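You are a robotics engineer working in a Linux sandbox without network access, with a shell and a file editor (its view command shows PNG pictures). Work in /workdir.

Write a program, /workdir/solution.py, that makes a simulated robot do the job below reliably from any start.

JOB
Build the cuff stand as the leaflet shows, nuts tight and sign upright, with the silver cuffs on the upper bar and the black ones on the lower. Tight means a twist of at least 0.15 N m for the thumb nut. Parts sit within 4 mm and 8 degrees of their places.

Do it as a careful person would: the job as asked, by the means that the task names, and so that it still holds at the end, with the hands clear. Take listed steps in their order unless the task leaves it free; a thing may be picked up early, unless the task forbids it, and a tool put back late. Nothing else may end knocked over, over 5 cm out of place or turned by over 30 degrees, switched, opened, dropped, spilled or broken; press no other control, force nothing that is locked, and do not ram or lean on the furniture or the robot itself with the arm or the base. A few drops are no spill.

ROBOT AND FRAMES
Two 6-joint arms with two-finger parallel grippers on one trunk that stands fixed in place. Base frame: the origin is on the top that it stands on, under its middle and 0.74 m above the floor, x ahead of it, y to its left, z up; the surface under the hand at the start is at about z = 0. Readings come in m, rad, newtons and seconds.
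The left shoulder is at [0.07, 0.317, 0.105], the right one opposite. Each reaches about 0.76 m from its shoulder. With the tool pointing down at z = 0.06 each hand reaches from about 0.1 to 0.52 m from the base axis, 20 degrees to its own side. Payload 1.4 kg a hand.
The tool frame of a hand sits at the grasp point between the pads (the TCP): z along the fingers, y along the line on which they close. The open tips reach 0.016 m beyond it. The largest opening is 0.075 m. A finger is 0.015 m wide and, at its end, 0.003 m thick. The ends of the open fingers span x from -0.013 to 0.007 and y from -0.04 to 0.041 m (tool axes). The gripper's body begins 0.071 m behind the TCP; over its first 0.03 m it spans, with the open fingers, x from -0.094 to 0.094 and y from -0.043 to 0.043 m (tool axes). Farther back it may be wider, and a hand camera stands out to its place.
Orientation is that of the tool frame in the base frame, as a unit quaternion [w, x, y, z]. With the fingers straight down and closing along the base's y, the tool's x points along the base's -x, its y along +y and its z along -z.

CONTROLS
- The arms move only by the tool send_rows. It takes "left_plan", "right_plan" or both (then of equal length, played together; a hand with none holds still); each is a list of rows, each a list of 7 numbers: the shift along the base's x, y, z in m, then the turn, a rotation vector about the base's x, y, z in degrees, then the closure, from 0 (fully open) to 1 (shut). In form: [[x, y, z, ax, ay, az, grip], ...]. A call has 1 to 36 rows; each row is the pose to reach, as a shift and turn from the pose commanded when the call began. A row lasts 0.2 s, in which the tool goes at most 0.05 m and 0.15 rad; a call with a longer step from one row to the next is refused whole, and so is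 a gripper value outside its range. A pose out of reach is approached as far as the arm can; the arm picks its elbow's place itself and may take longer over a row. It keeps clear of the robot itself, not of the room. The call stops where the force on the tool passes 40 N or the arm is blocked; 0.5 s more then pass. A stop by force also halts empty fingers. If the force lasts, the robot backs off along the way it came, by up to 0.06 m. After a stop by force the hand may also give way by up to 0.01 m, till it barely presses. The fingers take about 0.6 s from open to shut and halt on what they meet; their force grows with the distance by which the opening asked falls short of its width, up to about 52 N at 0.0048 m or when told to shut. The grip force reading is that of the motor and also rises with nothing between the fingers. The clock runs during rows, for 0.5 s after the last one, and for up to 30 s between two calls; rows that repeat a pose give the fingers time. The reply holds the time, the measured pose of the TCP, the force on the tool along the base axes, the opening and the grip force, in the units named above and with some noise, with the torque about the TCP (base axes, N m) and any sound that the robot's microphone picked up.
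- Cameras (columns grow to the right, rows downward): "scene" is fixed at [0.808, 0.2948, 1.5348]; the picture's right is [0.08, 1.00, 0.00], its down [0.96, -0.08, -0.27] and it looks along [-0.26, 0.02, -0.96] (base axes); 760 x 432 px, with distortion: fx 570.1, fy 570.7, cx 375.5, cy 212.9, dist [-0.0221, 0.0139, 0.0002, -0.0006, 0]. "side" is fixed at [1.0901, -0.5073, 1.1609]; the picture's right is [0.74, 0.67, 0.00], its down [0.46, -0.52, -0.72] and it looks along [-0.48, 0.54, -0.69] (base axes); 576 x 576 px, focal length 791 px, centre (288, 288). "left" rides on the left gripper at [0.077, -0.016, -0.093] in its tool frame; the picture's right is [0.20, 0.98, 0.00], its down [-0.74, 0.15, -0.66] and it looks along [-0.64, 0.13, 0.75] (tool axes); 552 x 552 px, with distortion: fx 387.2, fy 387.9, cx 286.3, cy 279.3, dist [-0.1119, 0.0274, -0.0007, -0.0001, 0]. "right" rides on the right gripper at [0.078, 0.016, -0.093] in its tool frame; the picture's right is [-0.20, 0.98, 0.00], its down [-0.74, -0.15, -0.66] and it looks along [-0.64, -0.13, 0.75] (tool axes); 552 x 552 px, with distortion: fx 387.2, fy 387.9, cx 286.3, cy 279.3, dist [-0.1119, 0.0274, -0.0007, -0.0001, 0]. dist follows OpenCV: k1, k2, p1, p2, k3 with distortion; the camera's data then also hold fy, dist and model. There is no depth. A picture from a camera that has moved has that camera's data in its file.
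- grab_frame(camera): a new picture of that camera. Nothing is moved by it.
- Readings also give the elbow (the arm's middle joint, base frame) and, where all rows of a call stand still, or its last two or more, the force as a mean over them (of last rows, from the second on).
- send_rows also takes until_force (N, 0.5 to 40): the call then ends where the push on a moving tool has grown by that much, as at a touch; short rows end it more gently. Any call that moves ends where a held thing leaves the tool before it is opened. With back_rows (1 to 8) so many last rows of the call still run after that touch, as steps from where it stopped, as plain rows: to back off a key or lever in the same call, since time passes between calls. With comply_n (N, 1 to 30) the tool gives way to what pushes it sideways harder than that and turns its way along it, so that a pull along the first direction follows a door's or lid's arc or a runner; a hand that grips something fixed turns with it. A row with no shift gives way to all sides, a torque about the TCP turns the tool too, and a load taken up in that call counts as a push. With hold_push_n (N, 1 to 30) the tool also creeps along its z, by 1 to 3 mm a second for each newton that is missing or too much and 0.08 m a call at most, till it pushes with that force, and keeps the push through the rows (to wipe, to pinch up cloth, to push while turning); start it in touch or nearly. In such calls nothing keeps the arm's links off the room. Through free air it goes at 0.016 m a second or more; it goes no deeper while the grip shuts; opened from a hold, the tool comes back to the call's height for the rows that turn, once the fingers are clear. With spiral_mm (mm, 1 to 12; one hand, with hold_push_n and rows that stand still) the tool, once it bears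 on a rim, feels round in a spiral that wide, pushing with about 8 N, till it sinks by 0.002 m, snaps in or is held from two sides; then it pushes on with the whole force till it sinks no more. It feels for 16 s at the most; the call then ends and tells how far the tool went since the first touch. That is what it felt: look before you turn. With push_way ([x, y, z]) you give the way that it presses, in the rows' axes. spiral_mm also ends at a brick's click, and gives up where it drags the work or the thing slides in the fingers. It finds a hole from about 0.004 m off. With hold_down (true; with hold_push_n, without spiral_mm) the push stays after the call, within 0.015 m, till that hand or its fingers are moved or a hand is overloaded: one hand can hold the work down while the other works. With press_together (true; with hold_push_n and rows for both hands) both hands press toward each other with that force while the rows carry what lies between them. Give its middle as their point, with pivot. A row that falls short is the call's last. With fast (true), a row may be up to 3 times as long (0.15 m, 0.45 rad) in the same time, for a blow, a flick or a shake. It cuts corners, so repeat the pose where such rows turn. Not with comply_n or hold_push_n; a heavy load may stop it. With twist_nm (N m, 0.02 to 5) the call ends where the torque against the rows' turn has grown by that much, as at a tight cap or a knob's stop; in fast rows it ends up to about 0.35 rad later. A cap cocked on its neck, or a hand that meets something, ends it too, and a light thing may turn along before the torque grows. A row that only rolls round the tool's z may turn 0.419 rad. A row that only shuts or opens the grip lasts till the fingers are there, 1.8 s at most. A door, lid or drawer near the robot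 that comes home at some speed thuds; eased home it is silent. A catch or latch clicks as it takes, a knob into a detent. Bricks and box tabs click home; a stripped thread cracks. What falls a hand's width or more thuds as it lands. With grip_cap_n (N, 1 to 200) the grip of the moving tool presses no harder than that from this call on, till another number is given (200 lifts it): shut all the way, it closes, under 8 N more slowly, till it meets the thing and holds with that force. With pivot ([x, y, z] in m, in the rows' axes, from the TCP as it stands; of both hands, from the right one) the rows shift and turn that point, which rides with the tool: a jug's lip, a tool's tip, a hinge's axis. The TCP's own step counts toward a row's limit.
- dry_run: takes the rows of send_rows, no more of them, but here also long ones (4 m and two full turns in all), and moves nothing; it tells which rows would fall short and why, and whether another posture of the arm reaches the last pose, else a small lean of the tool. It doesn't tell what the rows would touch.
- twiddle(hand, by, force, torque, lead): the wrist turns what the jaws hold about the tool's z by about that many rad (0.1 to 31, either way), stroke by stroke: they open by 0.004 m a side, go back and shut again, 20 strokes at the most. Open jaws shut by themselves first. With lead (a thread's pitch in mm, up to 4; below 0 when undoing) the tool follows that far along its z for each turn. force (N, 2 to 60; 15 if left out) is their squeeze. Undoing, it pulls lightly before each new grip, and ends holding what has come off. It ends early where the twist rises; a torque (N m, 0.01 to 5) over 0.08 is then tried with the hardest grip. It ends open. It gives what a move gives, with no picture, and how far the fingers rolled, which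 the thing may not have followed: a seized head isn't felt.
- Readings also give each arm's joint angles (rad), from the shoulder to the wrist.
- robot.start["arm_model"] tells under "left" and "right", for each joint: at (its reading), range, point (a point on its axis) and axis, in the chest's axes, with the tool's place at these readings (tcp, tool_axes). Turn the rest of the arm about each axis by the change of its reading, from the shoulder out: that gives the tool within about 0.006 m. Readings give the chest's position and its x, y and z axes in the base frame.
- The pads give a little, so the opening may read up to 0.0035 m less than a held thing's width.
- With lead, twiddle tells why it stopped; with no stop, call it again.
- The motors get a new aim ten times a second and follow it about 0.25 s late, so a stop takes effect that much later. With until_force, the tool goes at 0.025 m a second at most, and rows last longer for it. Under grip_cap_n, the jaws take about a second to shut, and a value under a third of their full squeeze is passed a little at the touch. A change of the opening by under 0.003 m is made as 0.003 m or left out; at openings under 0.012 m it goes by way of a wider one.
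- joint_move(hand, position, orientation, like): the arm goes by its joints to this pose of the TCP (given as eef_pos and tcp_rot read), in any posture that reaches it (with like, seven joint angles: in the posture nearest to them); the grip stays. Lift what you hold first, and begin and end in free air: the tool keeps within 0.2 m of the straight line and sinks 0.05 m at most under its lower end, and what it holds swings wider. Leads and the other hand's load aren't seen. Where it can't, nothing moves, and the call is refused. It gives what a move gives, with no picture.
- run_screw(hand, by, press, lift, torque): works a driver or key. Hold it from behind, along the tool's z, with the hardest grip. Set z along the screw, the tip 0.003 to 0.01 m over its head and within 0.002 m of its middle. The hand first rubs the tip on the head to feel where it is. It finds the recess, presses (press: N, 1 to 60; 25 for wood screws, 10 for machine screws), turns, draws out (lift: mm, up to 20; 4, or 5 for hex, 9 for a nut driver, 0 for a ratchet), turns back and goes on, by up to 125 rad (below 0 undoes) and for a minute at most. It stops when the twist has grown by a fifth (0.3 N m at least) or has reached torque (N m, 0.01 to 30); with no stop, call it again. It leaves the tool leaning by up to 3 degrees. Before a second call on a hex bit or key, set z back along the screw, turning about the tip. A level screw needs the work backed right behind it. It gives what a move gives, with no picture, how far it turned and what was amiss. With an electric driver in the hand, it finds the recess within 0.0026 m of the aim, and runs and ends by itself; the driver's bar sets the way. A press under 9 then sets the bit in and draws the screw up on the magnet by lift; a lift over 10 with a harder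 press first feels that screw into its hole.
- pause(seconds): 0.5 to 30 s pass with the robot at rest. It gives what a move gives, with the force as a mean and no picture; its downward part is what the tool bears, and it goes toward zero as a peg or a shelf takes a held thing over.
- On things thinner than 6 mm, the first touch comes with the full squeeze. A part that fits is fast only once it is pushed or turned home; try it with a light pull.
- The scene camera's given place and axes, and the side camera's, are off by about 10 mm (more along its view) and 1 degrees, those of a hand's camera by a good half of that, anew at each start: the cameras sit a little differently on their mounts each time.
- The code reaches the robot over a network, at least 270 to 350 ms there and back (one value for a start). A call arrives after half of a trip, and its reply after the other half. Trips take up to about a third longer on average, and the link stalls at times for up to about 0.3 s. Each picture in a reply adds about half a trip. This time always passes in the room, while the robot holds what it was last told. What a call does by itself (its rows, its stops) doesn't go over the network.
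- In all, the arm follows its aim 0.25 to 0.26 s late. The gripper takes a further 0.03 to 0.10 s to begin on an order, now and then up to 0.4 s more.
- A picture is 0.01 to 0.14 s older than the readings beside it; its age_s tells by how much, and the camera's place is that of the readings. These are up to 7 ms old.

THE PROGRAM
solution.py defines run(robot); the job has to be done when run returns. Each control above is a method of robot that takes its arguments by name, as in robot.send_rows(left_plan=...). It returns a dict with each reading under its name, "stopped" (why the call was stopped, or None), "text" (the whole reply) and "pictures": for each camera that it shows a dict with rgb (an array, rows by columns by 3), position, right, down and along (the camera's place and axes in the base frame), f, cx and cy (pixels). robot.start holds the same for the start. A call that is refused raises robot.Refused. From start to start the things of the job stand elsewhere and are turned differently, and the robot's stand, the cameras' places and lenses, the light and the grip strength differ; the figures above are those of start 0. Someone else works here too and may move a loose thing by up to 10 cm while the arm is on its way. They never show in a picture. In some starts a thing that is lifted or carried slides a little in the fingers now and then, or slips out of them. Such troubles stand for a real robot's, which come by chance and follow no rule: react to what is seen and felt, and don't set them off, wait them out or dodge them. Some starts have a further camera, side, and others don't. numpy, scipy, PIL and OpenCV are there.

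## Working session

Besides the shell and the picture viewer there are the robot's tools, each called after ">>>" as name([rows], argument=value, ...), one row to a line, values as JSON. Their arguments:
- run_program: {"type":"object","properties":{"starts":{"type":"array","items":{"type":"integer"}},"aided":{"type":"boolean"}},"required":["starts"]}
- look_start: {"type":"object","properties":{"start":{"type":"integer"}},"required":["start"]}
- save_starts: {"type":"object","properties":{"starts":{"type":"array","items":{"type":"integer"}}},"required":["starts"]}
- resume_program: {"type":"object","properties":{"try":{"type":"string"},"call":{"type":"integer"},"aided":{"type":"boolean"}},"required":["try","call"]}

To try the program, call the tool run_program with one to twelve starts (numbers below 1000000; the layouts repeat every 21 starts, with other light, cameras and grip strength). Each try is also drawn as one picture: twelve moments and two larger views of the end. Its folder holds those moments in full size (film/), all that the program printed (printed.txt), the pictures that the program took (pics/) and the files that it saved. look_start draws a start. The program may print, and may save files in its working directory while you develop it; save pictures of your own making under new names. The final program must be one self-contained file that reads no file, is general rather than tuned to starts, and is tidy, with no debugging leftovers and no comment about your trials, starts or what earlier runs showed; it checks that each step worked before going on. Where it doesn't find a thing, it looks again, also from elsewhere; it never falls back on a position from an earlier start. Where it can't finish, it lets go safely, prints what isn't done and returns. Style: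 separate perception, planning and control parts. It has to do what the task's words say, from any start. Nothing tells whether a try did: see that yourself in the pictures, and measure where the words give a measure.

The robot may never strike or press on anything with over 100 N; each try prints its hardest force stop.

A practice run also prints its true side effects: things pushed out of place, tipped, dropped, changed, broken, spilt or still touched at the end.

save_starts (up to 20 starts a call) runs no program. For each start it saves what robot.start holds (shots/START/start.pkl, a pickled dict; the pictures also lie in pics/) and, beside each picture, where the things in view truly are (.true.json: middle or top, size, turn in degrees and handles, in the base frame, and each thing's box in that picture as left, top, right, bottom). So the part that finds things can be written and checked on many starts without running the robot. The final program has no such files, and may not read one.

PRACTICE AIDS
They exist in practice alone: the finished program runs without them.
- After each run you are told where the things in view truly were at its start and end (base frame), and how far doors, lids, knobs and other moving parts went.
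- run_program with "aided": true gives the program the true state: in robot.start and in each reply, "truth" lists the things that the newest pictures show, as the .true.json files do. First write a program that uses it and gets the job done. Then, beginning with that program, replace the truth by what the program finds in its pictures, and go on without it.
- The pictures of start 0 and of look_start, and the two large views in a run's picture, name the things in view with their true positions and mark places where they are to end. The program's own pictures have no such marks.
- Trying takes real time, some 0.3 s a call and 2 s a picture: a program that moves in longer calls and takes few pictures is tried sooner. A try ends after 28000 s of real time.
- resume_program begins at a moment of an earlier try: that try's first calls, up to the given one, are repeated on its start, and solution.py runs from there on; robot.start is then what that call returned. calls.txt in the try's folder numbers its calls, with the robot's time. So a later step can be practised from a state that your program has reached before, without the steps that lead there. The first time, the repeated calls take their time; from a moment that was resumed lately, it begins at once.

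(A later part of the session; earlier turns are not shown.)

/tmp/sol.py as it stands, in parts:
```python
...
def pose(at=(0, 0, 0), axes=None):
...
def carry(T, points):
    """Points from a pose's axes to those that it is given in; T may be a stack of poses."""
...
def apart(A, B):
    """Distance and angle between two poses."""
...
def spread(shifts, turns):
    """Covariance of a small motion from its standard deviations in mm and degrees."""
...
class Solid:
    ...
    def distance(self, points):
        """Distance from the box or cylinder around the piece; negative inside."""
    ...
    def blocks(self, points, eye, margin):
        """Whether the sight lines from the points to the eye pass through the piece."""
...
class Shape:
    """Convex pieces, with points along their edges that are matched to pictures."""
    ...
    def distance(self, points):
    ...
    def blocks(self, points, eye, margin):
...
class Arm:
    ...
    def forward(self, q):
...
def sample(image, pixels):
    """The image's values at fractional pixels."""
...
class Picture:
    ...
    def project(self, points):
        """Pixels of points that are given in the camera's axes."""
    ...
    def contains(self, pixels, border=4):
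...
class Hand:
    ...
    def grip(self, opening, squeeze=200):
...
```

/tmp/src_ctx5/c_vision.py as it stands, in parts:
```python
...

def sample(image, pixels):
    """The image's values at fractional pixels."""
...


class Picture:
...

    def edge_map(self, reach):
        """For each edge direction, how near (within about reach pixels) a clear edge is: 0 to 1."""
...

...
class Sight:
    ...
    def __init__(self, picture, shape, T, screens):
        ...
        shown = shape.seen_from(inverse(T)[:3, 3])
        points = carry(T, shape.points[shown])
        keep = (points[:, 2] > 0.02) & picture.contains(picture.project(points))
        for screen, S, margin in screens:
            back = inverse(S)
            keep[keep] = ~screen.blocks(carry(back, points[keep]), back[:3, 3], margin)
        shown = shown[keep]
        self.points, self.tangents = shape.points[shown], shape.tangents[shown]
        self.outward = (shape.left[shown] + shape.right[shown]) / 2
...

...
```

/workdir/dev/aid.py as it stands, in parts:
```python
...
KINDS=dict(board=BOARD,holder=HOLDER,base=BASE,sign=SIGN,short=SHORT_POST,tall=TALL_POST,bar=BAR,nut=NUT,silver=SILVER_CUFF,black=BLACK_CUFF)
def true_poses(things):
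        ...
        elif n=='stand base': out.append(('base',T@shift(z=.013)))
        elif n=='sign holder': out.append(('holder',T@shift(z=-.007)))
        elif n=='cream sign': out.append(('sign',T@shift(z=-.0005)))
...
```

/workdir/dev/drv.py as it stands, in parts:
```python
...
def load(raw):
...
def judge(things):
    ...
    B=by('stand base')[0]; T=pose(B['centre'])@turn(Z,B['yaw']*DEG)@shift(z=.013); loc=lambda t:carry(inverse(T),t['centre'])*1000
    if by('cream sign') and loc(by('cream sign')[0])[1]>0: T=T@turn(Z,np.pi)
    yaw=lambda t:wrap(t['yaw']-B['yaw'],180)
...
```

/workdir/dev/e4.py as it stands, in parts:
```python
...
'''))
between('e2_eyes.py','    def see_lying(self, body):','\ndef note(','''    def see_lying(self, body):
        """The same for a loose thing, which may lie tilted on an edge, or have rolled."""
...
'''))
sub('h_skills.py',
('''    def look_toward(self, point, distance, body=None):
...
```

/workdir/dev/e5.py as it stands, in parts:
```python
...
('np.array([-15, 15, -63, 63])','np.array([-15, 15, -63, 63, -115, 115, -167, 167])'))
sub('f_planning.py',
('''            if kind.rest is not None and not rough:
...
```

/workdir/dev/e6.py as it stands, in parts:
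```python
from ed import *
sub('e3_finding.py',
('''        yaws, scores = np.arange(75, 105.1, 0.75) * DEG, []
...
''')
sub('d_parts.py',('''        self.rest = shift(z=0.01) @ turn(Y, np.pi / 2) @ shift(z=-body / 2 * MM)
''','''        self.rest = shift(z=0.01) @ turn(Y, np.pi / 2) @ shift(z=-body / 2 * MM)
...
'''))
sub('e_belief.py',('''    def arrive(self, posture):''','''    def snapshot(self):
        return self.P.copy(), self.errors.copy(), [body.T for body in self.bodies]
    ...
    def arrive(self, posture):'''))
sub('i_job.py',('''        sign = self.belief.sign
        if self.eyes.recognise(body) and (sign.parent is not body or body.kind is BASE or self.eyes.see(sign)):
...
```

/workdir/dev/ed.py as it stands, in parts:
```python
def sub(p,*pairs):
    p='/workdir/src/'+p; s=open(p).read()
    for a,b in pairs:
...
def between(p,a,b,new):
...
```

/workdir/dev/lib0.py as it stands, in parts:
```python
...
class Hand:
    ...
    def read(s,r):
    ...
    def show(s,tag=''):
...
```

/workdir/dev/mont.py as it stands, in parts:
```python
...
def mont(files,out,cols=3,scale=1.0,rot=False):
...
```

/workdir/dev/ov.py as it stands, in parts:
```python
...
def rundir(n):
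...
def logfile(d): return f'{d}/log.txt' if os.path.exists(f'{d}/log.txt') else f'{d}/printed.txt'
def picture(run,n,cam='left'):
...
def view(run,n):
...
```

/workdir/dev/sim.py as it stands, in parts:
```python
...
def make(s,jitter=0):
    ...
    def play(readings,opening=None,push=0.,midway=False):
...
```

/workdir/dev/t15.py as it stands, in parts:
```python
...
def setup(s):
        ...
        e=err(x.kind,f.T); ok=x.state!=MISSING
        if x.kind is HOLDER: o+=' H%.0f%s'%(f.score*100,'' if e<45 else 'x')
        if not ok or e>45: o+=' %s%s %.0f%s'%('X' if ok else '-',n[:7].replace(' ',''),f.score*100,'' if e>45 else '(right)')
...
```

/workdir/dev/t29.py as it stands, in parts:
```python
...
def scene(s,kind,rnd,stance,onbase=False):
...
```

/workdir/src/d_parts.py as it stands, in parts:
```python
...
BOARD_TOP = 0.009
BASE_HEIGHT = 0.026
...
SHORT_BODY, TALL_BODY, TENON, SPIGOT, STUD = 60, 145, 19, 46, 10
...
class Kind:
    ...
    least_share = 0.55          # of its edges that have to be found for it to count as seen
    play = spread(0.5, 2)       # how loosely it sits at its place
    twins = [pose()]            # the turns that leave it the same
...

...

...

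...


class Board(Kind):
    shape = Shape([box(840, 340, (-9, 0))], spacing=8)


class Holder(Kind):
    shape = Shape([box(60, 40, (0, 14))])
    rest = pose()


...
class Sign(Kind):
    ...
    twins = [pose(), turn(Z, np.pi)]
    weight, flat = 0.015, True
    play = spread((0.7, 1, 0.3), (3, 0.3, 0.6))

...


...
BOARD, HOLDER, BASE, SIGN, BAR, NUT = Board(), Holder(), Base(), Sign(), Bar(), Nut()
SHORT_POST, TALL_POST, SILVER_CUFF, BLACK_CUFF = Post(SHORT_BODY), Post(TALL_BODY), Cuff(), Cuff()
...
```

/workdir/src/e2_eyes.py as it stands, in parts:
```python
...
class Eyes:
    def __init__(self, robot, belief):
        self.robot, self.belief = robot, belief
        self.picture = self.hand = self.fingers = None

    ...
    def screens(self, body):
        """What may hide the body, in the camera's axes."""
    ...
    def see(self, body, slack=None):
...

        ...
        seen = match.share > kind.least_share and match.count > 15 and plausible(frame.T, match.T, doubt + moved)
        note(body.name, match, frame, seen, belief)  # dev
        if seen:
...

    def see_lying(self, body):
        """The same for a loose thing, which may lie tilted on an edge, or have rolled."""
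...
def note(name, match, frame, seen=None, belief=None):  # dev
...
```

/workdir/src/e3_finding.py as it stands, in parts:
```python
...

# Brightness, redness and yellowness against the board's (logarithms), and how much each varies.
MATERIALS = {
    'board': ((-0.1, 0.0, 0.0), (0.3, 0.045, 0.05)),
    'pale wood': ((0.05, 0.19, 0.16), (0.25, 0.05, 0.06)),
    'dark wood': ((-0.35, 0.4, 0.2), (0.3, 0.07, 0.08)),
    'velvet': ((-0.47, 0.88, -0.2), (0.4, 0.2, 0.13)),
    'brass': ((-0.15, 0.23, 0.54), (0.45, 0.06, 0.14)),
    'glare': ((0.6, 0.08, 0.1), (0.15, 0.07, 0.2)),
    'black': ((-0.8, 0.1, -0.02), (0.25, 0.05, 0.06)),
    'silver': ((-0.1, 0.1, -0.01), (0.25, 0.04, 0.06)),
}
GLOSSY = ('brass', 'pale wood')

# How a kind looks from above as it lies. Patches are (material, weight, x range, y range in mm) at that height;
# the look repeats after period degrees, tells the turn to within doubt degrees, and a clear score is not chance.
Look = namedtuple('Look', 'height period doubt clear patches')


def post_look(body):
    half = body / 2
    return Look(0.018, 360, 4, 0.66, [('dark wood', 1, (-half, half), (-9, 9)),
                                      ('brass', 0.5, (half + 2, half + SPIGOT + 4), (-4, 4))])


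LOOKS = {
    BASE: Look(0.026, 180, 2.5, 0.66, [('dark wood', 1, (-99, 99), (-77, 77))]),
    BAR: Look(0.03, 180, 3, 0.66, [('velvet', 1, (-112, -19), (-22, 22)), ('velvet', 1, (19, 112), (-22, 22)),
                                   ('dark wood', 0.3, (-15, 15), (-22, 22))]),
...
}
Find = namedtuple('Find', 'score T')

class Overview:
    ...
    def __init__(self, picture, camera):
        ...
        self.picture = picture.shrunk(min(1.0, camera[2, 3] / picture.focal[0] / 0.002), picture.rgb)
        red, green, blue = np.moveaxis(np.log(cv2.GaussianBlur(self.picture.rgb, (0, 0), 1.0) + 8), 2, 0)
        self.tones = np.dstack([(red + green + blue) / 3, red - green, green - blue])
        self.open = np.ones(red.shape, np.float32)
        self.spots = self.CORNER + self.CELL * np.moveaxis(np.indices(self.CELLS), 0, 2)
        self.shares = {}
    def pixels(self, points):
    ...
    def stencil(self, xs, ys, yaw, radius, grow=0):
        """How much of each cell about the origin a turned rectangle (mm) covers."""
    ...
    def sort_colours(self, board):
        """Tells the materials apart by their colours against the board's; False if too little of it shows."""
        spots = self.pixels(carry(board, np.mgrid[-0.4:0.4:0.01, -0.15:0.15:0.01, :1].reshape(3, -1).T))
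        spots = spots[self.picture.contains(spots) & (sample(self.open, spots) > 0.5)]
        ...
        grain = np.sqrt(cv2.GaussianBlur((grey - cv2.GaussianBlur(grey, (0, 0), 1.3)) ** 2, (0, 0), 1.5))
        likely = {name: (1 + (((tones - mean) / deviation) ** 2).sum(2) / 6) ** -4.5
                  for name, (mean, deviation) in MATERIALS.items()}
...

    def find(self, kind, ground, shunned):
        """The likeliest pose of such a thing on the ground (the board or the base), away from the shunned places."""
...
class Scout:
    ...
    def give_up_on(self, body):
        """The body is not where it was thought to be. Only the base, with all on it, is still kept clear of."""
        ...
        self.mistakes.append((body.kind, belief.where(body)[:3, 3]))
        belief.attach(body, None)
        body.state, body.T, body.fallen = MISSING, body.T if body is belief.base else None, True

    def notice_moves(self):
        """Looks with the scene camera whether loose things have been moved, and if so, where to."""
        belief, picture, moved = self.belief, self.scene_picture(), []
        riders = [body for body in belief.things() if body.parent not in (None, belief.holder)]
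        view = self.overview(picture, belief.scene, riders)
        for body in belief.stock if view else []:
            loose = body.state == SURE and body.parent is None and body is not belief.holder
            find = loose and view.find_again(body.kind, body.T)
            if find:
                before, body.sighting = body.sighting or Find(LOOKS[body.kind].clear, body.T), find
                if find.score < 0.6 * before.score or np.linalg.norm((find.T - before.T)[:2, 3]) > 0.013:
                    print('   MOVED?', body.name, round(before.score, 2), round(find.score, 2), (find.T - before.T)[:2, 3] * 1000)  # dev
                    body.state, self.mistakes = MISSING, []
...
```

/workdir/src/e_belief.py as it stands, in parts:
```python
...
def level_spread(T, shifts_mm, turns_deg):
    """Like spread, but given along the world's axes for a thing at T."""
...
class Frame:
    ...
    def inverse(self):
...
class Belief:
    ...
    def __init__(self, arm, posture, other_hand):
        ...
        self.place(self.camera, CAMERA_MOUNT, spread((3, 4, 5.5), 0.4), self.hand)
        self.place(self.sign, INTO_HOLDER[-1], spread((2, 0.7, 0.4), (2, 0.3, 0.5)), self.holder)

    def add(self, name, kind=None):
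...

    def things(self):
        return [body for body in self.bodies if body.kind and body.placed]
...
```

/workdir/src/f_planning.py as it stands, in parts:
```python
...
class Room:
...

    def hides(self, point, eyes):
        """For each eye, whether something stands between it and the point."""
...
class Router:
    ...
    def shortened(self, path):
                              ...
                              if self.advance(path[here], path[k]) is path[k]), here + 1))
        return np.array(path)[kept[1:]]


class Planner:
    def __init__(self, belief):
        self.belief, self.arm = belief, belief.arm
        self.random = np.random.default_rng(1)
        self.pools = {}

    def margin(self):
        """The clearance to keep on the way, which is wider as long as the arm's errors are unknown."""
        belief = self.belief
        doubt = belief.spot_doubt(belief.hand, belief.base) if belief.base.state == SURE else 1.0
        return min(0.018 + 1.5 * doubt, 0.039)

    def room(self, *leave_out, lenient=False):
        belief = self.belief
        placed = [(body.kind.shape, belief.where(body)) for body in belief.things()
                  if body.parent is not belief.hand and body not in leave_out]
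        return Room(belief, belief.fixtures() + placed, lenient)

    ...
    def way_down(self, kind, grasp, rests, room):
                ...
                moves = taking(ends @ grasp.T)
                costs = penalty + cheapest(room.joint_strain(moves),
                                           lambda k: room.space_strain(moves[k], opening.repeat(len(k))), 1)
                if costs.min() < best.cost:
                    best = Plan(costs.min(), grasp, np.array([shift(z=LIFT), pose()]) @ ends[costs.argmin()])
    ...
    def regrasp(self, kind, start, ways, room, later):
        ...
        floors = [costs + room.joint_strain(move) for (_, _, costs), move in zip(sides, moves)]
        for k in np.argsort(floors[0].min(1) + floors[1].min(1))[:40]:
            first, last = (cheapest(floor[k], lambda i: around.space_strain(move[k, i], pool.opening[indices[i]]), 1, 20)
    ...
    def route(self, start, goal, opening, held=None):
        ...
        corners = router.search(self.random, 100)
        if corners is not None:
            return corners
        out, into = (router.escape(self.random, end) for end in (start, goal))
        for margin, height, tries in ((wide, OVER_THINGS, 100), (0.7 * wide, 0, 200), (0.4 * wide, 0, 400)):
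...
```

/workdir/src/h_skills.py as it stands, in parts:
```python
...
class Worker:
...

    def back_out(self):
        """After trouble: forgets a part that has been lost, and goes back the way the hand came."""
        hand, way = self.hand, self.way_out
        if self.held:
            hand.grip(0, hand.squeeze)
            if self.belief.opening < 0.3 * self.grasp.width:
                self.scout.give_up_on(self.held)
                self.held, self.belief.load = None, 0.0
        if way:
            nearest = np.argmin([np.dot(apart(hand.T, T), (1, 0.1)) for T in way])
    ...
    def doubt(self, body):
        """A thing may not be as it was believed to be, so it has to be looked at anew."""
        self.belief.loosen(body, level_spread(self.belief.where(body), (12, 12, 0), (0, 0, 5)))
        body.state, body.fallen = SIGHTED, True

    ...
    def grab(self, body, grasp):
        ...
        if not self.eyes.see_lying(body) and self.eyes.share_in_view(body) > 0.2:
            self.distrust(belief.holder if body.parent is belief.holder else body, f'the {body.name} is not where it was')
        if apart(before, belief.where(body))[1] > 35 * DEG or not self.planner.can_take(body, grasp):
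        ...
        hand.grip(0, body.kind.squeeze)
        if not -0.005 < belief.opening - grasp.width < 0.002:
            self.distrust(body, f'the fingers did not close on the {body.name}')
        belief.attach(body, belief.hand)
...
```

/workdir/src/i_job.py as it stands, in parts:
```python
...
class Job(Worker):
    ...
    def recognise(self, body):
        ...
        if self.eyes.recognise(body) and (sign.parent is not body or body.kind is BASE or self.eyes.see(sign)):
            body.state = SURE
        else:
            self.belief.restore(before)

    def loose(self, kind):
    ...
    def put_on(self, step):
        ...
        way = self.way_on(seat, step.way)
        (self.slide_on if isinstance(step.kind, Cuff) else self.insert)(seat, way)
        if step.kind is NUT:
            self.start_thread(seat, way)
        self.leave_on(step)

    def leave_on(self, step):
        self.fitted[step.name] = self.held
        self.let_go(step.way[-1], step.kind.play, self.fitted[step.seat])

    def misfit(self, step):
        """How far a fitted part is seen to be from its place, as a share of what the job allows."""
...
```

```bash
cd /workdir; cat > dev/t31.py <<'E'
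"""colour of each seen body's face against the board's, in the hand pictures of runs"""
import os; os.environ['OMP_NUM_THREADS']=os.environ['OPENBLAS_NUM_THREADS']='1'
from ov import *
cv2.setNumThreads(1)
def tones(rgb):
    r,g,b=np.log(rgb+8).T; return np.c_[(r+g+b)/3,r-g,g-b]
def face(pic,pts,screens):
    pts=pts[pts[:,2]>.02]; pts=pts[pic.contains(pic.project(pts))]
    for sh,S,m in screens:
        back=inverse(S); pts=pts[~sh.blocks(carry(back,pts),back[:3,3],2*m)]
    return tones(sample(pic.rgb,pic.project(pts))) if len(pts) else np.zeros((0,3))
out=[]
for run in sys.argv[2:]:
    d=rundir(run); L=open(logfile(d)).read().split('\n'); ns=[int(l.split()[1]) for l in L if l.startswith('    PIC')]
    fs=sorted(glob.glob(f'{d}/pics/*_left.json')); fs=fs[len(fs)-len(ns):]
    for n,f in zip(ns,fs):
        if not os.path.exists(f'{d}/v_{n:03d}.pkl'): continue
        v=view(run,n); want=[i for i,t in enumerate(v['things']) if t[3] and t[1] in('sign','holder')]
        if not want: continue
        j=json.load(open(f)); j['rgb']=cv2.imread(f[:-4]+'png')[:,:,::-1]; pic=Picture(j)
        ib=[i for i,t in enumerate(v['things']) if t[1]=='board'][0]
        B=face(pic,carry(v['things'][ib][2],np.mgrid[-.38:.38:.015,-.13:.13:.015,:1].reshape(3,-1).T),v['screens'](ib))
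        ref=np.median(B,0) if len(B)>10 else np.full(3,np.nan)
        for i in want:
            _,k,T,_=v['things'][i]; sh=KINDS[k].shape; c=sh.corners.mean(0)
            t=face(pic,carry(T,c+.8*(sh.points-c)),v['screens'](i))
            if len(t): out.append((run,n,k,len(t),np.median(t,0),ref,len(B)))
pickle.dump(out,open(sys.argv[1],'wb'))
E
cd dev; (python3 t31.py /tmp/a.pkl 37_45 37_46 37_47 37_48 37_49 37_50 43_52 & python3 t31.py /tmp/b.pkl 37_51 37_53 37_54 37_55 37_56 43_67; wait); python3 - <<'E'
import pickle,numpy as np
np.set_printoptions(precision=2,suppress=True,linewidth=200)
o=pickle.load(open('/tmp/a.pkl','rb'))+pickle.load(open('/tmp/b.pkl','rb'))
for k in('sign','holder'):
  for run in sorted({x[0] for x in o}):
    r=[x for x in o if x[0]==run and x[2]==k]
    if not r: continue
    t=np.array([x[4]-x[5] for x in r]); ref=np.array([x[5] for x in r])
    if run.startswith('37'): print(k,run,len(r),'min',np.nanmin(t,0),'max',np.nanmax(t,0),'ref',np.nanmedian(ref,0),np.nanstd(ref,0),'npts',min(x[3] for x in r),'nan',np.isnan(ref[:,0]).sum())
    else: print(k,run,*['%d:%s'%(x[1],x[4]-x[5]) for x in r][:22])
E
```

```text
sign 37_45 8 min [ 0.03  0.05 -0.03] max [0.51 0.1  0.04] ref [ 5.04 -0.    0.17] [0.11 0.   0.01] npts 201 nan 0
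sign 37_46 8 min [-0.09  0.06 -0.04] max [0.47 0.14 0.07] ref [4.99 0.04 0.2 ] [0.07 0.01 0.01] npts 197 nan 0
sign 37_47 8 min [-0.14 -0.   -0.1 ] max [0.39 0.1  0.05] ref [5.13 0.03 0.17] [0.08 0.   0.  ] npts 201 nan 0
sign 37_48 9 min [-0.08  0.05 -0.04] max [0.46 0.11 0.04] ref [4.86 0.03 0.19] [0.09 0.   0.  ] npts 195 nan 0
sign 37_49 10 min [-0.04  0.05 -0.04] max [0.41 0.11 0.04] ref [4.92 0.02 0.18] [0.09 0.   0.01] npts 195 nan 0
sign 37_50 9 min [-0.32  0.05 -0.04] max [0.51 0.13 0.06] ref [5.05 0.05 0.17] [0.1 0.  0. ] npts 189 nan 0
sign 37_51 8 min [-0.1  -0.01 -0.12] max [0.34 0.11 0.02] ref [5.29 0.01 0.17] [0.08 0.   0.  ] npts 195 nan 0
sign 37_53 8 min [-0.67  0.06 -0.02] max [0.52 0.22 0.09] ref [ 4.96 -0.    0.15] [0.09 0.   0.  ] npts 213 nan 0
sign 37_54 8 min [-0.11 -0.03 -0.08] max [0.47 0.13 0.05] ref [5.23 0.04 0.19] [0.09 0.   0.  ] npts 189 nan 0
sign 37_55 9 min [-0.22  0.04 -0.06] max [0.46 0.14 0.06] ref [5.1  0.04 0.22] [0.11 0.01 0.01] npts 183 nan 0
sign 37_56 10 min [-0.19  0.01 -0.1 ] max [0.37 0.14 0.03] ref [ 5.26 -0.    0.14] [0.04 0.   0.  ] npts 169 nan 0
sign 43_52 156:[0.26 0.02 0.01] 346:[ 0.46  0.06 -0.03] 349:[ 0.45  0.07 -0.02] 354:[0.26 0.13 0.06] 357:[-0.08  0.11  0.02] 360:[-0.06  0.11  0.01] 363:[-0.05  0.08 -0.02] 367:[ 0.06  0.09 -0.02]
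sign 43_67 238:[-0.16  0.12  0.06] 310:[ 0.25  0.12 -0.02] 315:[-0.02  0.23  0.21] 318:[-0.35  0.38  0.15] 322:[-0.92  0.42  0.21] 324:[-0.97  0.42  0.22] 327:[-0.44  0.4   0.17] 332:[-1.1   0.46  0.25] 336:[-1.04  0.43  0.22] 338:[-1.15  0.46  0.25] 341:[-1.31  0.41  0.22] 346:[-1.15  0.44  0.19]
holder 37_45 1 min [-0.31  0.27  0.26] max [-0.31  0.27  0.26] ref [ 4.89 -0.01  0.17] [0. 0. 0.] npts 108 nan 0
holder 37_46 1 min [-0.42  0.29  0.3 ] max [-0.42  0.29  0.3 ] ref [5.02 0.03 0.19] [0. 0. 0.] npts 110 nan 0
holder 37_47 1 min [-0.33  0.25  0.27] max [-0.33  0.25  0.27] ref [5.3  0.03 0.17] [0. 0. 0.] npts 110 nan 0
holder 37_48 1 min [-0.3   0.28  0.29] max [-0.3   0.28  0.29] ref [4.7  0.02 0.18] [0. 0. 0.] npts 108 nan 0
holder 37_49 1 min [-0.32  0.26  0.27] max [-0.32  0.26  0.27] ref [5.07 0.01 0.17] [0. 0. 0.] npts 110 nan 0
holder 37_50 1 min [-0.46  0.27  0.27] max [-0.46  0.27  0.27] ref [5.21 0.05 0.17] [0. 0. 0.] npts 110 nan 0
holder 37_51 1 min [-0.33  0.25  0.25] max [-0.33  0.25  0.25] ref [5.19 0.01 0.16] [0. 0. 0.] npts 192 nan 0
holder 37_53 1 min [-0.33  0.27  0.24] max [-0.33  0.27  0.24] ref [ 5.   -0.    0.14] [0. 0. 0.] npts 188 nan 0
holder 37_54 1 min [-0.24  0.25  0.27] max [-0.24  0.25  0.27] ref [5.23 0.03 0.19] [0. 0. 0.] npts 110 nan 0
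holder 37_55 1 min [-0.35  0.27  0.31] max [-0.35  0.27  0.31] ref [5.25 0.03 0.21] [0. 0. 0.] npts 110 nan 0
holder 37_56 1 min [-0.23  0.26  0.28] max [-0.23  0.26  0.28] ref [ 5.28 -0.01  0.14] [0. 0. 0.] npts 110 nan 0
holder 43_52 17:[0.01 0.17 0.15] 76:[0.02 0.17 0.16] 78:[-0.01  0.2   0.18] 130:[0.01 0.18 0.16] 132:[0.02 0.15 0.1 ] 156:[0.19 0.05 0.02] 346:[-0.02  0.25  0.21]
holder 43_67 62:[-0.02  0.18  0.18] 64:[-0.03  0.18  0.17] 238:[-0.61  0.27  0.29]
```

```bash
cd /workdir/dev; cat > t32.py <<'E'
from t15 import *
import json,glob
ims=[]
for s in (0,1,2,4,7,12,17,25,33,72,30,52,67):
    b,sc,pic=setup(s); j=json.load(open(glob.glob(f'../shots/{s}/pics/*scene.true.json')[0])); j=j if isinstance(j,list) else j['things']
    t=[t for t in j if t['name'] in('sign holder','cream sign')]
    if not t: print(s,'none'); continue
    l,tp,r,bo=t[-1]['box']; cx,cy=int((l+r)/2),int((tp+bo)/2); crop=pic.rgb[cy-22:cy+22,cx-28:cx+28]
    ims.append(cv2.resize(np.uint8(crop[:,:,::-1]),None,fx=5,fy=5,interpolation=cv2.INTER_NEAREST)); cv2.putText(ims[-1],str(s),(4,14),0,.5,(0,255,255),1)
from mont import mont
mont(ims,'m.png',5)
E
python3 t32.py
```

```text
(no output)
```

View /workdir/dev/m.png

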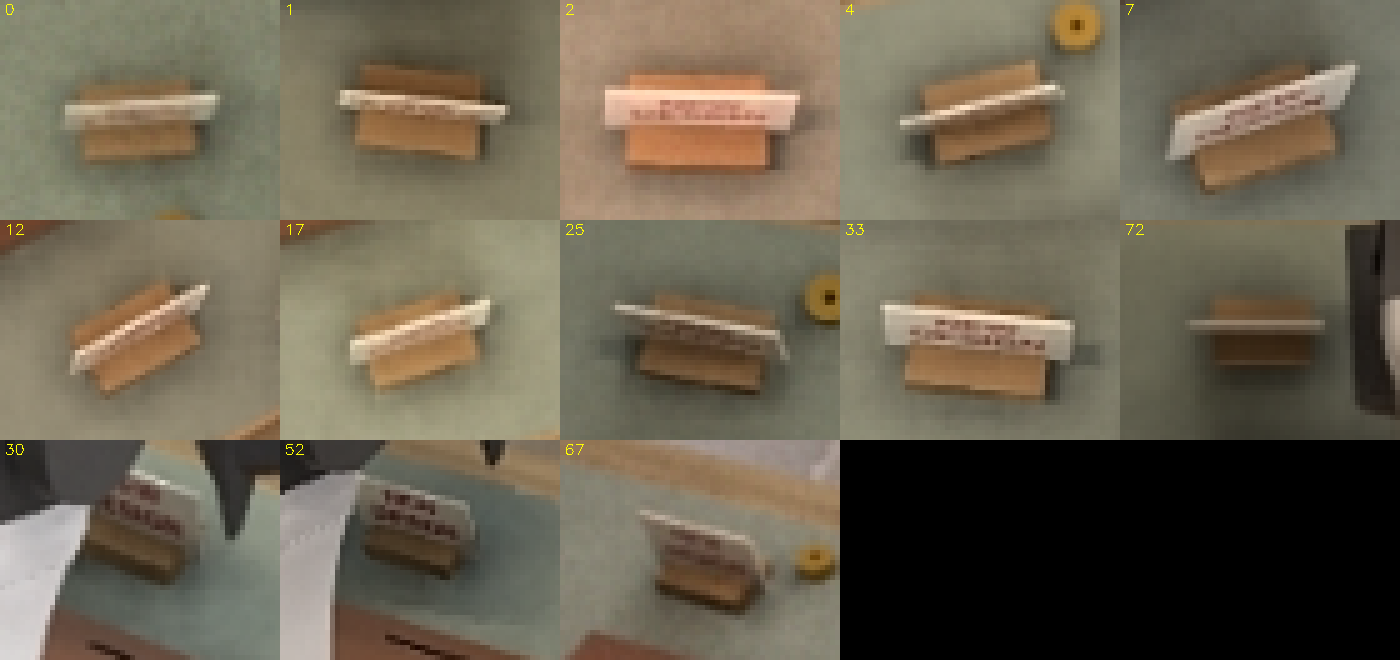

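```bash
cd /workdir; for f in runs/037*/log.txt runs/043_start52/log.txt; do awk '/==== STEP sign/{p=1} /==== STEP short/{p=0} p' $f | grep -o " w 0.00[0-9]* [0-9.]*" | sort | uniq -c | sort -rn | head -3 | tr '\n' ' '; echo; done; grep -c . runs/043_start67/log.txt;  awk '/==== STEP sign/{p=1} /==== STEP short/{p=0} p' runs/043_start67/log.txt | grep -o " w 0.0 [0-9.]*" | head -3
```

```text
      2  w 0.0023 33.6       2  w 0.0023 33.5       1  w 0.0023 34.1 
      3  w 0.0022 31.2       1  w 0.0022 31.8       1  w 0.0022 30.9 
      3  w 0.0022 31.2       1  w 0.0022 31.8       1  w 0.0022 31.7 
      3  w 0.0023 32.2       3  w 0.0023 31.9       1  w 0.0023 32.7 
      2  w 0.0023 29.9       2  w 0.0023 29.4       1  w 0.0025 30.0 
      2  w 0.0024 31.2       2  w 0.0024 30.8       2  w 0.0024 30.6 
      2  w 0.0024 28.6       2  w 0.0024 28.5       1  w 0.0024 28.8 

      3  w 0.0024 26.6       2  w 0.0024 26.9       2  w 0.0024 26.8 
      2  w 0.0024 29.8       2  w 0.0024 29.7       2  w 0.0024 29.4 
      4  w 0.0023 33.7       3  w 0.0023 34.1       2  w 0.0023 34.2 
      3  w 0.0024 30.3       2  w 0.0024 30.2       2  w 0.0024 30.0 
      3  w 0.0023 33.1       1  w 0.0023 33.5       1  w 0.0023 33.3 
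1944
 w 0.0 45.6
 w 0.0 45.1
 w 0.0 45.7
```

```bash
cd /workdir; sed -n 609,613p runs/043_start67/calls.txt | cut -c1-300; ls runs/043_start67 | grep -v -E "^v_|^cp_"; cat > dev/t33.py <<'E'
"""where carried parts travel in the offline job: seconds beyond the board's front edge, heights"""
from sim import *
for s in map(int,sys.argv[1:]):
    job=make(s); b=job.belief; h=job.hand; play=h.play; rec=[]
    def p2(readings,*a,**k):
        if job.held and job.held is not b.base:
            for q in readings:
                P=(b.stand@b.arm.forward(b.true_postures(q))@job.held.T)[:3,3]; l=carry(inverse(b.board.T),P); rec.append((job.held.name,*P,P[0]-b.board.T[0,3]-.17,abs(P[1]-b.board.T[1,3])-.42))
        play(readings,*a,**k)
    h.play=p2; out=io.StringIO(); res='OK'; t0=time.time()
    with contextlib.redirect_stdout(out):
        for name,f in job.steps()[:-1]:
            if not job.attempt(name,f): res='FAIL '+name; break
    A=np.array([r[1:] for r in rec]); v=np.linalg.norm(np.diff(A[:,:3],axis=0),axis=1); v=v[v<.05]/.2
    print(s,res,'cpu %.0f'%(time.time()-t0),'front x %.2f'%(b.board.T[0,3]+.17),'rows',len(A),'over front>-5cm %d >0 %d >5cm %d max %.2f'%((A[:,3]>-.05).sum(),(A[:,3]>0).sum(),(A[:,3]>.05).sum(),A[:,3].max()),'rear',(A[:,3]<-.34).sum(),'ends',(A[:,4]>0).sum(),'z>.2 %d >.3 %d max %.2f'%((A[:,2]>.2).sum(),(A[:,2]>.3).sum(),A[:,2].max()),'v>.1 %d max %.2f'%((v>.1).sum(),v.max()),flush=True)
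E
cd dev; (python3 t33.py 4 10 > /tmp/a.txt & python3 t33.py 3 15 > /tmp/b.txt; wait); cat /tmp/a.txt /tmp/b.txt
```

```text
609 1550.5 s send_rows
610 1550.7 s grab_frame
611 1560.6 s send_rows
612 1561.7 s send_rows
613 1564.0 s send_rows
calls.txt
end.pkl
film
film.png
log.txt
pics
printed.txt
solution.py
4 OK cpu 48 front x 0.48 rows 890 over front>-5cm 69 >0 0 >5cm 0 max -0.01 rear 19 ends 0 z>.2 314 >.3 93 max 0.46 v>.1 120 max 0.16
10 OK cpu 31 front x 0.48 rows 793 over front>-5cm 92 >0 27 >5cm 0 max 0.04 rear 0 ends 0 z>.2 340 >.3 103 max 0.42 v>.1 137 max 0.17
3 OK cpu 56 front x 0.53 rows 898 over front>-5cm 52 >0 12 >5cm 0 max 0.01 rear 9 ends 0 z>.2 433 >.3 152 max 0.41 v>.1 196 max 0.17
15 OK cpu 57 front x 0.53 rows 1142 over front>-5cm 140 >0 35 >5cm 0 max 0.05 rear 12 ends 0 z>.2 532 >.3 181 max 0.43 v>.1 158 max 0.15
```

```bash
cd /workdir; python3 dev/mont.py 3 0.58 shots/0/pics/000_scene.png shots/4/pics/000_scene.png shots/7/pics/000_scene.png shots/10/pics/000_scene.png shots/15/pics/000_scene.png shots/19/pics/000_scene.png
```

```text
(no output)
```

View /workdir/dev/m.png

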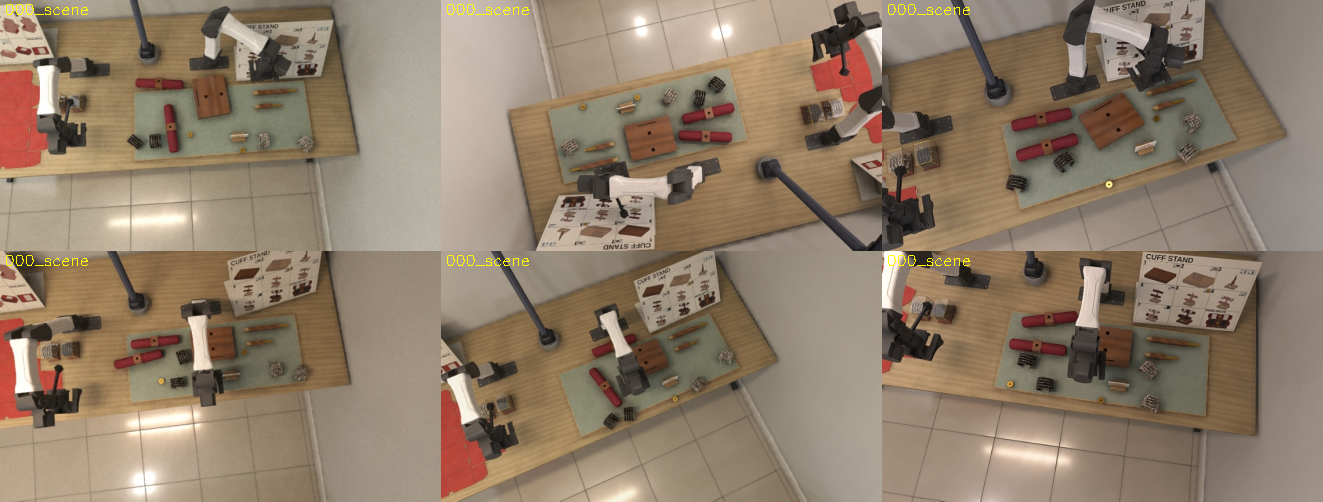

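```bash
cd /workdir; cp -r src old/src_043; cat dev/ed.py; cat > /tmp/e7.py <<'E'
import sys; sys.path.insert(0,'/workdir/dev')
from ed import *
import os; os.chdir('/workdir/src')
mat=open('e3_finding.py').read(); a=mat.index('# Brightness, redness'); b=mat.index('# How a kind looks from above')
open('e3_finding.py','w').write(mat[:a]+mat[b:])
sub('c_vision.py',('''def sample(image, pixels):''','''# Brightness, redness and yellowness against the board's (logarithms), and how much each varies.
MATERIALS = {
    'board': ((-0.1, 0.0, 0.0), (0.3, 0.045, 0.05)),
    'table': ((0.05, 0.18, 0.16), (0.25, 0.04, 0.05)),
    'oak': ((-0.2, 0.27, 0.27), (0.3, 0.035, 0.045)),
    'dark wood': ((-0.35, 0.4, 0.2), (0.3, 0.07, 0.08)),
    'velvet': ((-0.47, 0.88, -0.2), (0.4, 0.2, 0.13)),
    'brass': ((-0.15, 0.23, 0.54), (0.45, 0.06, 0.14)),
    'glare': ((0.6, 0.08, 0.1), (0.15, 0.07, 0.2)),
    'black': ((-0.8, 0.1, -0.02), (0.25, 0.05, 0.06)),
    'silver': ((-0.1, 0.1, -0.01), (0.25, 0.04, 0.06)),
    'cream': ((0.15, 0.09, 0.0), (0.4, 0.07, 0.06)),
}


def tones_of(rgb):
    red, green, blue = np.moveaxis(np.log(rgb + 8), -1, 0)
    return np.stack([(red + green + blue) / 3, red - green, green - blue], axis=-1)


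def unlikeness(tones, material):
    """How many deviations, squared, tones against the board's are from a material's."""
    mean, deviation = MATERIALS[material]
    return (((tones - mean) / deviation) ** 2).sum(-1)


def sample(image, pixels):'''),
('''        points = carry(T, shape.points[shown])
        keep = (points[:, 2] > 0.02) & picture.contains(picture.project(points))
        for screen, S, margin in screens:
            back = inverse(S)
            keep[keep] = ~screen.blocks(carry(back, points[keep]), back[:3, 3], margin)
        shown = shown[keep]
''','''        shown = shown[picture.shows(carry(T, shape.points[shown]), screens)]
'''),
('''    def edge_map(self, reach):''','''    def shows(self, points, screens):
        """Which of the points (camera's axes) are in the picture and behind none of the screens."""
        keep = (points[:, 2] > 0.02) & self.contains(self.project(points))
        for screen, S, margin in screens:
            back = inverse(S)
            keep[keep] = ~screen.blocks(carry(back, points[keep]), back[:3, 3], margin)
        return keep

    def edge_map(self, reach):'''))
sub('d_parts.py',('''    play = spread(0.5, 2)       # how''','''    material = None             # what it has to look made of, where its edges alone could mislead
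    play = spread(0.5, 2)       # how'''),
('''    shape = Shape([box(840, 340, (-9, 0))], spacing=8)
''','''    shape = Shape([box(840, 340, (-9, 0))], spacing=8)
    spots = np.mgrid[-0.39:0.4:0.01, -0.14:0.15:0.01, :1].reshape(3, -1).T
'''),
('''    shape = Shape([box(60, 40, (0, 14))])
    rest = pose()''','''    shape = Shape([box(60, 40, (0, 14))])
    rest, material = pose(), 'oak\''''),
("    weight, flat = 0.015, True","    weight, flat, material = 0.015, True, 'cream'"))
sub('e2_eyes.py',('self.picture = self.hand = self.fingers = None','self.picture = self.hand = self.fingers = self.board_tone = None'),
('''        note(body.name, match''','''        seen = seen and (not kind.material or self.looks_right(body, match.T))
        note(body.name, match'''),
('''    def see_lying(self, body):''','''    def tones_at(self, body, points):
        """The picture's tones at those of the points on a body (camera's axes) that show."""
        return tones_of(sample(self.picture.rgb, self.picture.project(points[self.picture.shows(points, self.screens(body))])))

    def looks_right(self, body, T):
        """Whether the picture has the body's colour within its outline at T."""
        belief, shape = self.belief, body.kind.shape
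        board = self.tones_at(belief.board, carry(belief.between(belief.camera, belief.board).T, BOARD.spots))
        if len(board) > 20:
            self.board_tone = np.median(board, axis=0)
        own = self.tones_at(body, carry(T, 0.8 * shape.points + 0.2 * shape.corners.mean(0)))
        if self.board_tone is None or not len(own):
            return False
        print('      tone', body.name, np.round(np.median(own, axis=0) - self.board_tone, 2), round(unlikeness(np.median(own, axis=0) - self.board_tone, body.kind.material), 1))  # dev
        return unlikeness(np.median(own, axis=0) - self.board_tone, body.kind.material) < 13

    def see_lying(self, body):'''))
between('e3_finding.py','# How a kind looks from above',"Find = namedtuple",'''# How a kind looks from above as it lies. Patches are (material, weight, x range, y range, height), in mm; the
# look repeats after period degrees, tells the turn to within doubt degrees, and a clear score is not chance.
Look = namedtuple('Look', 'period doubt clear patches')


def post_look(body):
    half = body / 2
    return Look(360, 4, 0.66, [('dark wood', 1, (-half, half), (-9, 9), 18),
                               ('brass', 0.5, (half + 2, half + SPIGOT + 4), (-4, 4), 18)])


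LOOKS = {
    BASE: Look(180, 2.5, 0.66, [('dark wood', 1, (-99, 99), (-77, 77), 26)]),
    BAR: Look(180, 3, 0.66, [('velvet', 1, (-112, -19), (-22, 22), 30), ('velvet', 1, (19, 112), (-22, 22), 30),
                             ('dark wood', 0.3, (-15, 15), (-22, 22), 30)]),
    TALL_POST: post_look(TALL_BODY),
    SHORT_POST: post_look(SHORT_BODY),
    BLACK_CUFF: Look(180, 12, 0.5, [('black', 1, (-22, 22), (-31, 31), 40)]),
    SILVER_CUFF: Look(180, 12, 0.45, [('silver', 1, (-22, 22), (-31, 31), 40)]),
    HOLDER: Look(180, 8, 0.24, [('oak', 1, (-29, 29), (-19, 19), 12), ('cream', 0.25, (-38, 38), (-2, 2), 20),
                                ('cream', 0.25, (-38, 38), (-2, 2), 47)]),
    NUT: Look(1, 0.1, 0.5, [('brass', 1, (-10, 10), (-10, 10), 12)]),
}
''')
sub('e3_finding.py',('''        red, green, blue = np.moveaxis(np.log(cv2.GaussianBlur(self.picture.rgb, (0, 0), 1.0) + 8), 2, 0)
        self.tones = np.dstack([(red + green + blue) / 3, red - green, green - blue])
        self.open = np.ones(red.shape, np.float32)
''','''        self.tones = tones_of(cv2.GaussianBlur(self.picture.rgb, (0, 0), 1.0))
        self.open = np.ones(self.tones.shape[:2], np.float32)
'''),
("self.pixels(carry(board, np.mgrid[-0.4:0.4:0.01, -0.15:0.15:0.01, :1].reshape(3, -1).T))","self.pixels(carry(board, BOARD.spots))"))
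between('e3_finding.py',"        likely = {name: (1 +","    def find(self, kind, ground",'''        likely = {name: (1 + unlikeness(tones, name) / 6) ** -4.5 for name in MATERIALS}
        total = sum(likely.values()) - likely['cream'] + 0.01
        self.shares = {name: np.float32(likely[name] / total) for name in likely}
        self.shares['cream'] = self.shares['silver'] + self.shares['glare']
        self.shares['brass'] += self.shares['glare']
        for name in ('black', 'silver'):
            self.shares[name] *= np.clip(grain / 0.06 - 0.7, 0, 1)
        return True

    def scores(self, kind, yaws, level=BOARD_TOP):
        """For each turn and spot, how well the kind's patches are filled, less what spills round them."""
        patches = LOOKS[kind].patches
        radius = max(np.hypot(np.abs(xs).max(), np.abs(ys).max()) for _, _, xs, ys, _ in patches) + 14
        on_base = level > BOARD_TOP + BASE_HEIGHT / 2
        weight = sum(share for material, share, *_ in patches if not (on_base and material == 'dark wood'))
        scores = np.zeros((len(yaws), *self.CELLS), np.float32)
        for (material, height), alike in itertools.groupby(patches, lambda patch: (patch[0], patch[4])):
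            plan, alike = self.plan(self.shares[material] * self.open, level + height * MM), list(alike)
            for k, yaw in enumerate(yaws):
                inner, near, far = ([self.stencil(*patch[2:4], yaw, radius, grow) for patch in alike] for grow in (0, 3, 12))
                rim = np.max(far, axis=0) - np.max(near, axis=0)
                kernel = sum(patch[1] * (area / area.sum() - rim / rim.sum()) for patch, area in zip(alike, inner))
                scores[k] += cv2.filter2D(plan, -1, kernel / weight, borderType=cv2.BORDER_CONSTANT)
        return scores * self.amid_board() if kind is HOLDER else scores

    def amid_board(self):
        """For each spot, how surely the board lies all round it; the holder has nearly the table's colour."""
        ring = self.stencil((-65, 65), (-65, 65), 0, 70) - self.stencil((-40, 40), (-40, 40), 0, 70)
        bare, shown = (cv2.filter2D(self.plan(image, BOARD_TOP), -1, ring)
                       for image in (self.open * self.shares['board'], self.open))
        return np.clip((bare / (shown + 1) - 0.4) / 0.15, 0, 1)

''')
E
python3 /tmp/e7.py; cd dev; sed -i "s/o+=' H%.0f%s'%(f.score\*100,'' if e<45 else 'x')/o+=' H%.0f%s'%(f.score*100,'' if e<45 else 'x')+' y%.0f'%min([abs(wrap(heading(f.T[:3,0])\/DEG-heading(U[:3,0])\/DEG,180)) for k,U in L if KINDS[k] is HOLDER],default=-1)/" t15.py; (timeout 560 python3 t15.py 30 52 67 $(seq 0 16) > /tmp/a.txt &  timeout 560 python3 t15.py $(seq 17 25) 31 33 36 60 63 72 73 74 > /tmp/b.txt; wait); cat /tmp/a.txt /tmp/b.txt
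```

```text
def sub(p,*pairs):
    p='/workdir/src/'+p; s=open(p).read()
    for a,b in pairs:
        assert s.count(a)==1,(p,a,s.count(a)); s=s.replace(a,b)
    open(p,'w').write(s)
def between(p,a,b,new):
    p='/workdir/src/'+p; s=open(p).read(); assert s.count(a)==1,(p,a,s.count(a)); i=s.index(a); j=s.index(b,i+1) if b else len(s)
    open(p,'w').write(s[:i]+new+s[j:])
 30 board 46 e31 -base 54(right) -shortp 41(right) -silver 43(right) -silver 43(right) H14 y60 -sign's 14(right)
 52 board 45 e37 -base 55(right) -shortp 59(right) Xsilver 53 -silver 35 H17 y20 -sign's 17(right) Xnut 65
 67 board 38 e17 -tallpo 20 -shortp 23 -silver 24 H29 y-1
  0 board 69 e12 H24 y1
  1 board 62 e25 -bar 54(right) -bar 54(right) H40 y0 -nut 28
  2 board 64 e28 H26 y-1
  3 board 56 e25 -base 55(right) -blackc 20 H24 y0 -nut 25
  4 board 56 e34 H32 y-1
  5 board 62 e9 -tallpo 53 H33 y-1
  6 board 63 e-1 H28 y0
  7 board 56 e14 H32 y-1
  8 board 60 e0 H33 y-1
  9 board 58 e17 -bar 48(right) -blackc 18 H38 y0 -nut 44
 10 board 54 e33 -base 53 -blackc 43(right) -blackc 43(right) H28 y0
 11 board 66 e49 -base 15 Xbar 83 Xbar 66 Xtallpo 80 Xshortp 79 Xsilver 61 H24x y0 Xsign's 24 Xnut 81 Xnut 62
 12 board 56 e23 H32 y-1
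 13 board 59 e17 -base 57 H30 y1 -nut 8
 14 board 61 e18 H30 y-1
 15 board 63 e27 -base 61 -bar 39(right) H25 y0 -nut 11
 16 board 61 e4 -base 20 H31 y0
 17 board 60 e11 H26 y-1
 18 board 57 e10 -base 46 -blackc 30(right) H41 y0 -nut 45
 19 board 59 e4 -base 50 H29 y0
 20 board 61 e32 -base 44 -bar 63(right) -blackc 31 H31 y0
 21 board 67 e31 H33 y1
 22 board 64 e25 -base 59 -bar 36(right) H33 y0 -nut 17
 23 board 67 e21 H23 y-1 -sign's 23(right)
 24 board 59 e20 -base 55(right) -bar 60(right) H27 y0 -nut 18
 25 board 52 e19 -tallpo 47 H25 y-1
 31 board 57 e20 -base 25 H15 y0 -sign's 15(right)
 33 board 56 e40 H26 y-1
 36 board 65 e6 -base 28 -bar 39 H25 y0 -nut 7
 60 board 60 e15 -base 47(right) -bar 64(right) -bar 64(right) H29 y0
 63 board 66 e30 Xsilver 60 H26 y1
 72 board 58 e7 -base 44 -blackc 22 H29 y0 -nut 29
 73 board 50 e43 Xbase 85 Xbar 84 -bar 66 -blackc 42 -blackc 42 H37 y0 Xnut 82
 74 board 64 e21 -base 23(right) -bar 62(right) H24 y0 -nut 18(right)
```

```bash
cd /workdir; cat > /tmp/e8.py <<'E'
import sys; sys.path.insert(0,'/workdir/dev')
from ed import *
sub('e3_finding.py',("HOLDER: Look(180, 8, 0.24,","HOLDER: Look(180, 6, 0.15,"),
('''        belief.attach(body, None)
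        body.state, body.T, body.fallen = MISSING, body.T if body is belief.base else None, True
''','''        belief.attach(body, None)
        body.state, body.T, body.fallen = MISSING, body.T if body is belief.base else None, True
        if body is belief.sign:
            belief.sign_in_holder()
            belief.holder.state = min(belief.holder.state, SIGHTED)

    def drop_doubles(self, body):
        """Two things cannot be in one place: where the body is in another, the smaller was a mistake."""
        for other in self.belief.stock:
            if other is not body and other.state == body.state == SURE and other.parent is None:
                small, large = sorted((body, other), key=lambda one: one.kind.shape.radius)
                if large.kind.shape.distance(carry(inverse(large.T) @ small.T, small.kind.shape.points)).min() < -0.004:
                    print('   DOUBLE', small.name, large.name)  # dev
                    self.give_up_on(small)
'''))
sub('e_belief.py',('''        self.place(self.sign, INTO_HOLDER[-1], spread((2, 0.7, 0.4), (2, 0.3, 0.5)), self.holder)
''','''        self.sign_in_holder()
'''),
('''    def things(self):''','''    def sign_in_holder(self):
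        self.place(self.sign, INTO_HOLDER[-1], spread((2, 0.7, 0.4), (2, 0.3, 0.5)), self.holder)

    def things(self):'''))
sub('i_job.py',('''            body.state = SURE
        else:
            self.belief.restore(before)''','''            body.state = SURE
            self.scout.drop_doubles(body)
        else:
            self.belief.restore(before)'''),
('''        (self.slide_on if isinstance(step.kind, Cuff) else self.insert)(seat, way)
        if step.kind is NUT:
            self.start_thread(seat, way)
        self.leave_on(step)
''','''        try:
            (self.slide_on if isinstance(step.kind, Cuff) else self.insert)(seat, way)
            if step.kind is NUT:
                self.start_thread(seat, way)
        except Trouble:
            on_its_way = np.linalg.norm(self.shortfall(seat, way[3])) < apart(way[1], way[3])[0] + 0.002
            if not (on_its_way and self.has_lost_part()):
                raise
        self.leave_on(step)
'''))
sub('h_skills.py',('''        if self.held:
            hand.grip(0, hand.squeeze)
            if self.belief.opening < 0.3 * self.grasp.width:
                self.scout.give_up_on(self.held)
                self.held, self.belief.load = None, 0.0
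''','''        if self.held and self.has_lost_part():
            self.scout.give_up_on(self.held)
            self.held, self.belief.load = None, 0.0
'''),
('''    def back_out(self):''','''    def has_lost_part(self):
        self.hand.grip(0, self.hand.squeeze)
        return self.belief.opening < 0.3 * self.grasp.width

    def back_out(self):'''),
('''        self.belief.loosen(body, level_spread(self.belief.where(body), (12, 12, 0), (0, 0, 5)))
''','''        body = body.parent if body.parent is self.belief.holder else body
        self.belief.loosen(body, level_spread(self.belief.where(body), (12, 12, 0), (0, 0, 5)))
'''),
("self.distrust(belief.holder if body.parent is belief.holder else body, f","self.distrust(body, f"),
("if not -0.005 < belief.opening - grasp.width < 0.002:","if not -min(0.005, grasp.width / 2) < belief.opening - grasp.width < 0.002:"))
sub('f_planning.py',('''    def hides(self, point, eyes):''','''    def drop_risk(self, poses):
        """How readily a part that slips at each pose would go over the table's front edge, just beyond the board's."""
        beyond = poses[..., 0, 3] - carry(self.belief.board.T, BOARD.shape.corners)[:, 0].max()
        return np.exp(np.minimum(beyond / (0.04 + 0.3 * np.abs(poses[..., 2, 3])), 1)) + poses[..., 2, 3]

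    def hides(self, point, eyes):'''),
('''        return np.array(path)[kept[1:]]
''','''        return np.array(path)[kept[1:]]

    def eased(self, corners, random):
        """Bends a route so that the part in the fingers stays low, and away from the table's edge."""
        path = np.vstack([self.ends[0], corners])
        while len(path) < 4:
            k = np.linalg.norm(np.diff(path, axis=0), axis=1).argmax()
            path = np.insert(path, k + 1, path[k:k + 2].mean(0), axis=0)
        for k in np.resize(np.arange(1, len(path) - 1), 24):
            tries = path[k] + np.vstack([np.zeros(6), random.normal(0, 0.02, (40, 6)) / JOINT_REACH])
            legs = np.linspace(path[[k - 1, k + 1], None], tries, 9)
            lengths = np.linalg.norm((legs[-1] - legs[0]) * np.maximum(JOINT_REACH, 0.3), axis=-1)
            risks = (self.room.drop_risk(self.room.stand @ self.room.arm.forward(legs)).mean(0) * lengths).sum(0)
            better = np.flatnonzero((risks < 0.99 * risks[0]) & (self.room.arm.room(tries) > 4 * DEG))
            for corner in tries[better[np.argsort(risks[better])]][:9:3]:
                if all(self.advance(corner, end) is end for end in (path[k - 1], path[k + 1])):
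                    path[k] = corner
                    break
        return path[1:]
'''),
('''        if corners is not None:
            return corners
        out, into''','''        if corners is not None:
            return corners if held is None else router.eased(corners, self.random)
        out, into'''),
('''                costs = penalty + cheapest(room.joint_strain(moves),
                                           lambda k: room.space_strain(moves[k], opening.repeat(len(k))), 1)
''','''                floors = penalty + room.joint_strain(moves) + 3 * room.drop_risk(ends)
                costs = cheapest(floors, lambda k: room.space_strain(moves[k], opening.repeat(len(k))), 1)
'''),
('''        for k in np.argsort(floors[0].min(1) + floors[1].min(1))[:40]:''','''        floors[0] += 3 * room.drop_risk(rests)[:, None]
        for k in np.argsort(floors[0].min(1) + floors[1].min(1))[:40]:'''))
E
python3 /tmp/e8.py; cd dev; (python3 t33.py 4 10 > /tmp/a.txt 2>&1 & python3 t33.py 3 15 > /tmp/b.txt 2>&1; wait); cat /tmp/a.txt /tmp/b.txt
```

```text
4 OK cpu 59 front x 0.48 rows 891 over front>-5cm 50 >0 17 >5cm 8 max 0.07 rear 31 ends 12 z>.2 217 >.3 11 max 0.33 v>.1 80 max 0.16
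10 OK cpu 41 front x 0.48 rows 733 over front>-5cm 48 >0 11 >5cm 0 max 0.02 rear 1 ends 0 z>.2 163 >.3 0 max 0.29 v>.1 63 max 0.15
3 OK cpu 64 front x 0.53 rows 828 over front>-5cm 41 >0 9 >5cm 0 max 0.01 rear 10 ends 0 z>.2 253 >.3 46 max 0.36 v>.1 86 max 0.16
15 OK cpu 58 front x 0.53 rows 966 over front>-5cm 52 >0 6 >5cm 0 max 0.01 rear 11 ends 0 z>.2 219 >.3 14 max 0.34 v>.1 58 max 0.16
```

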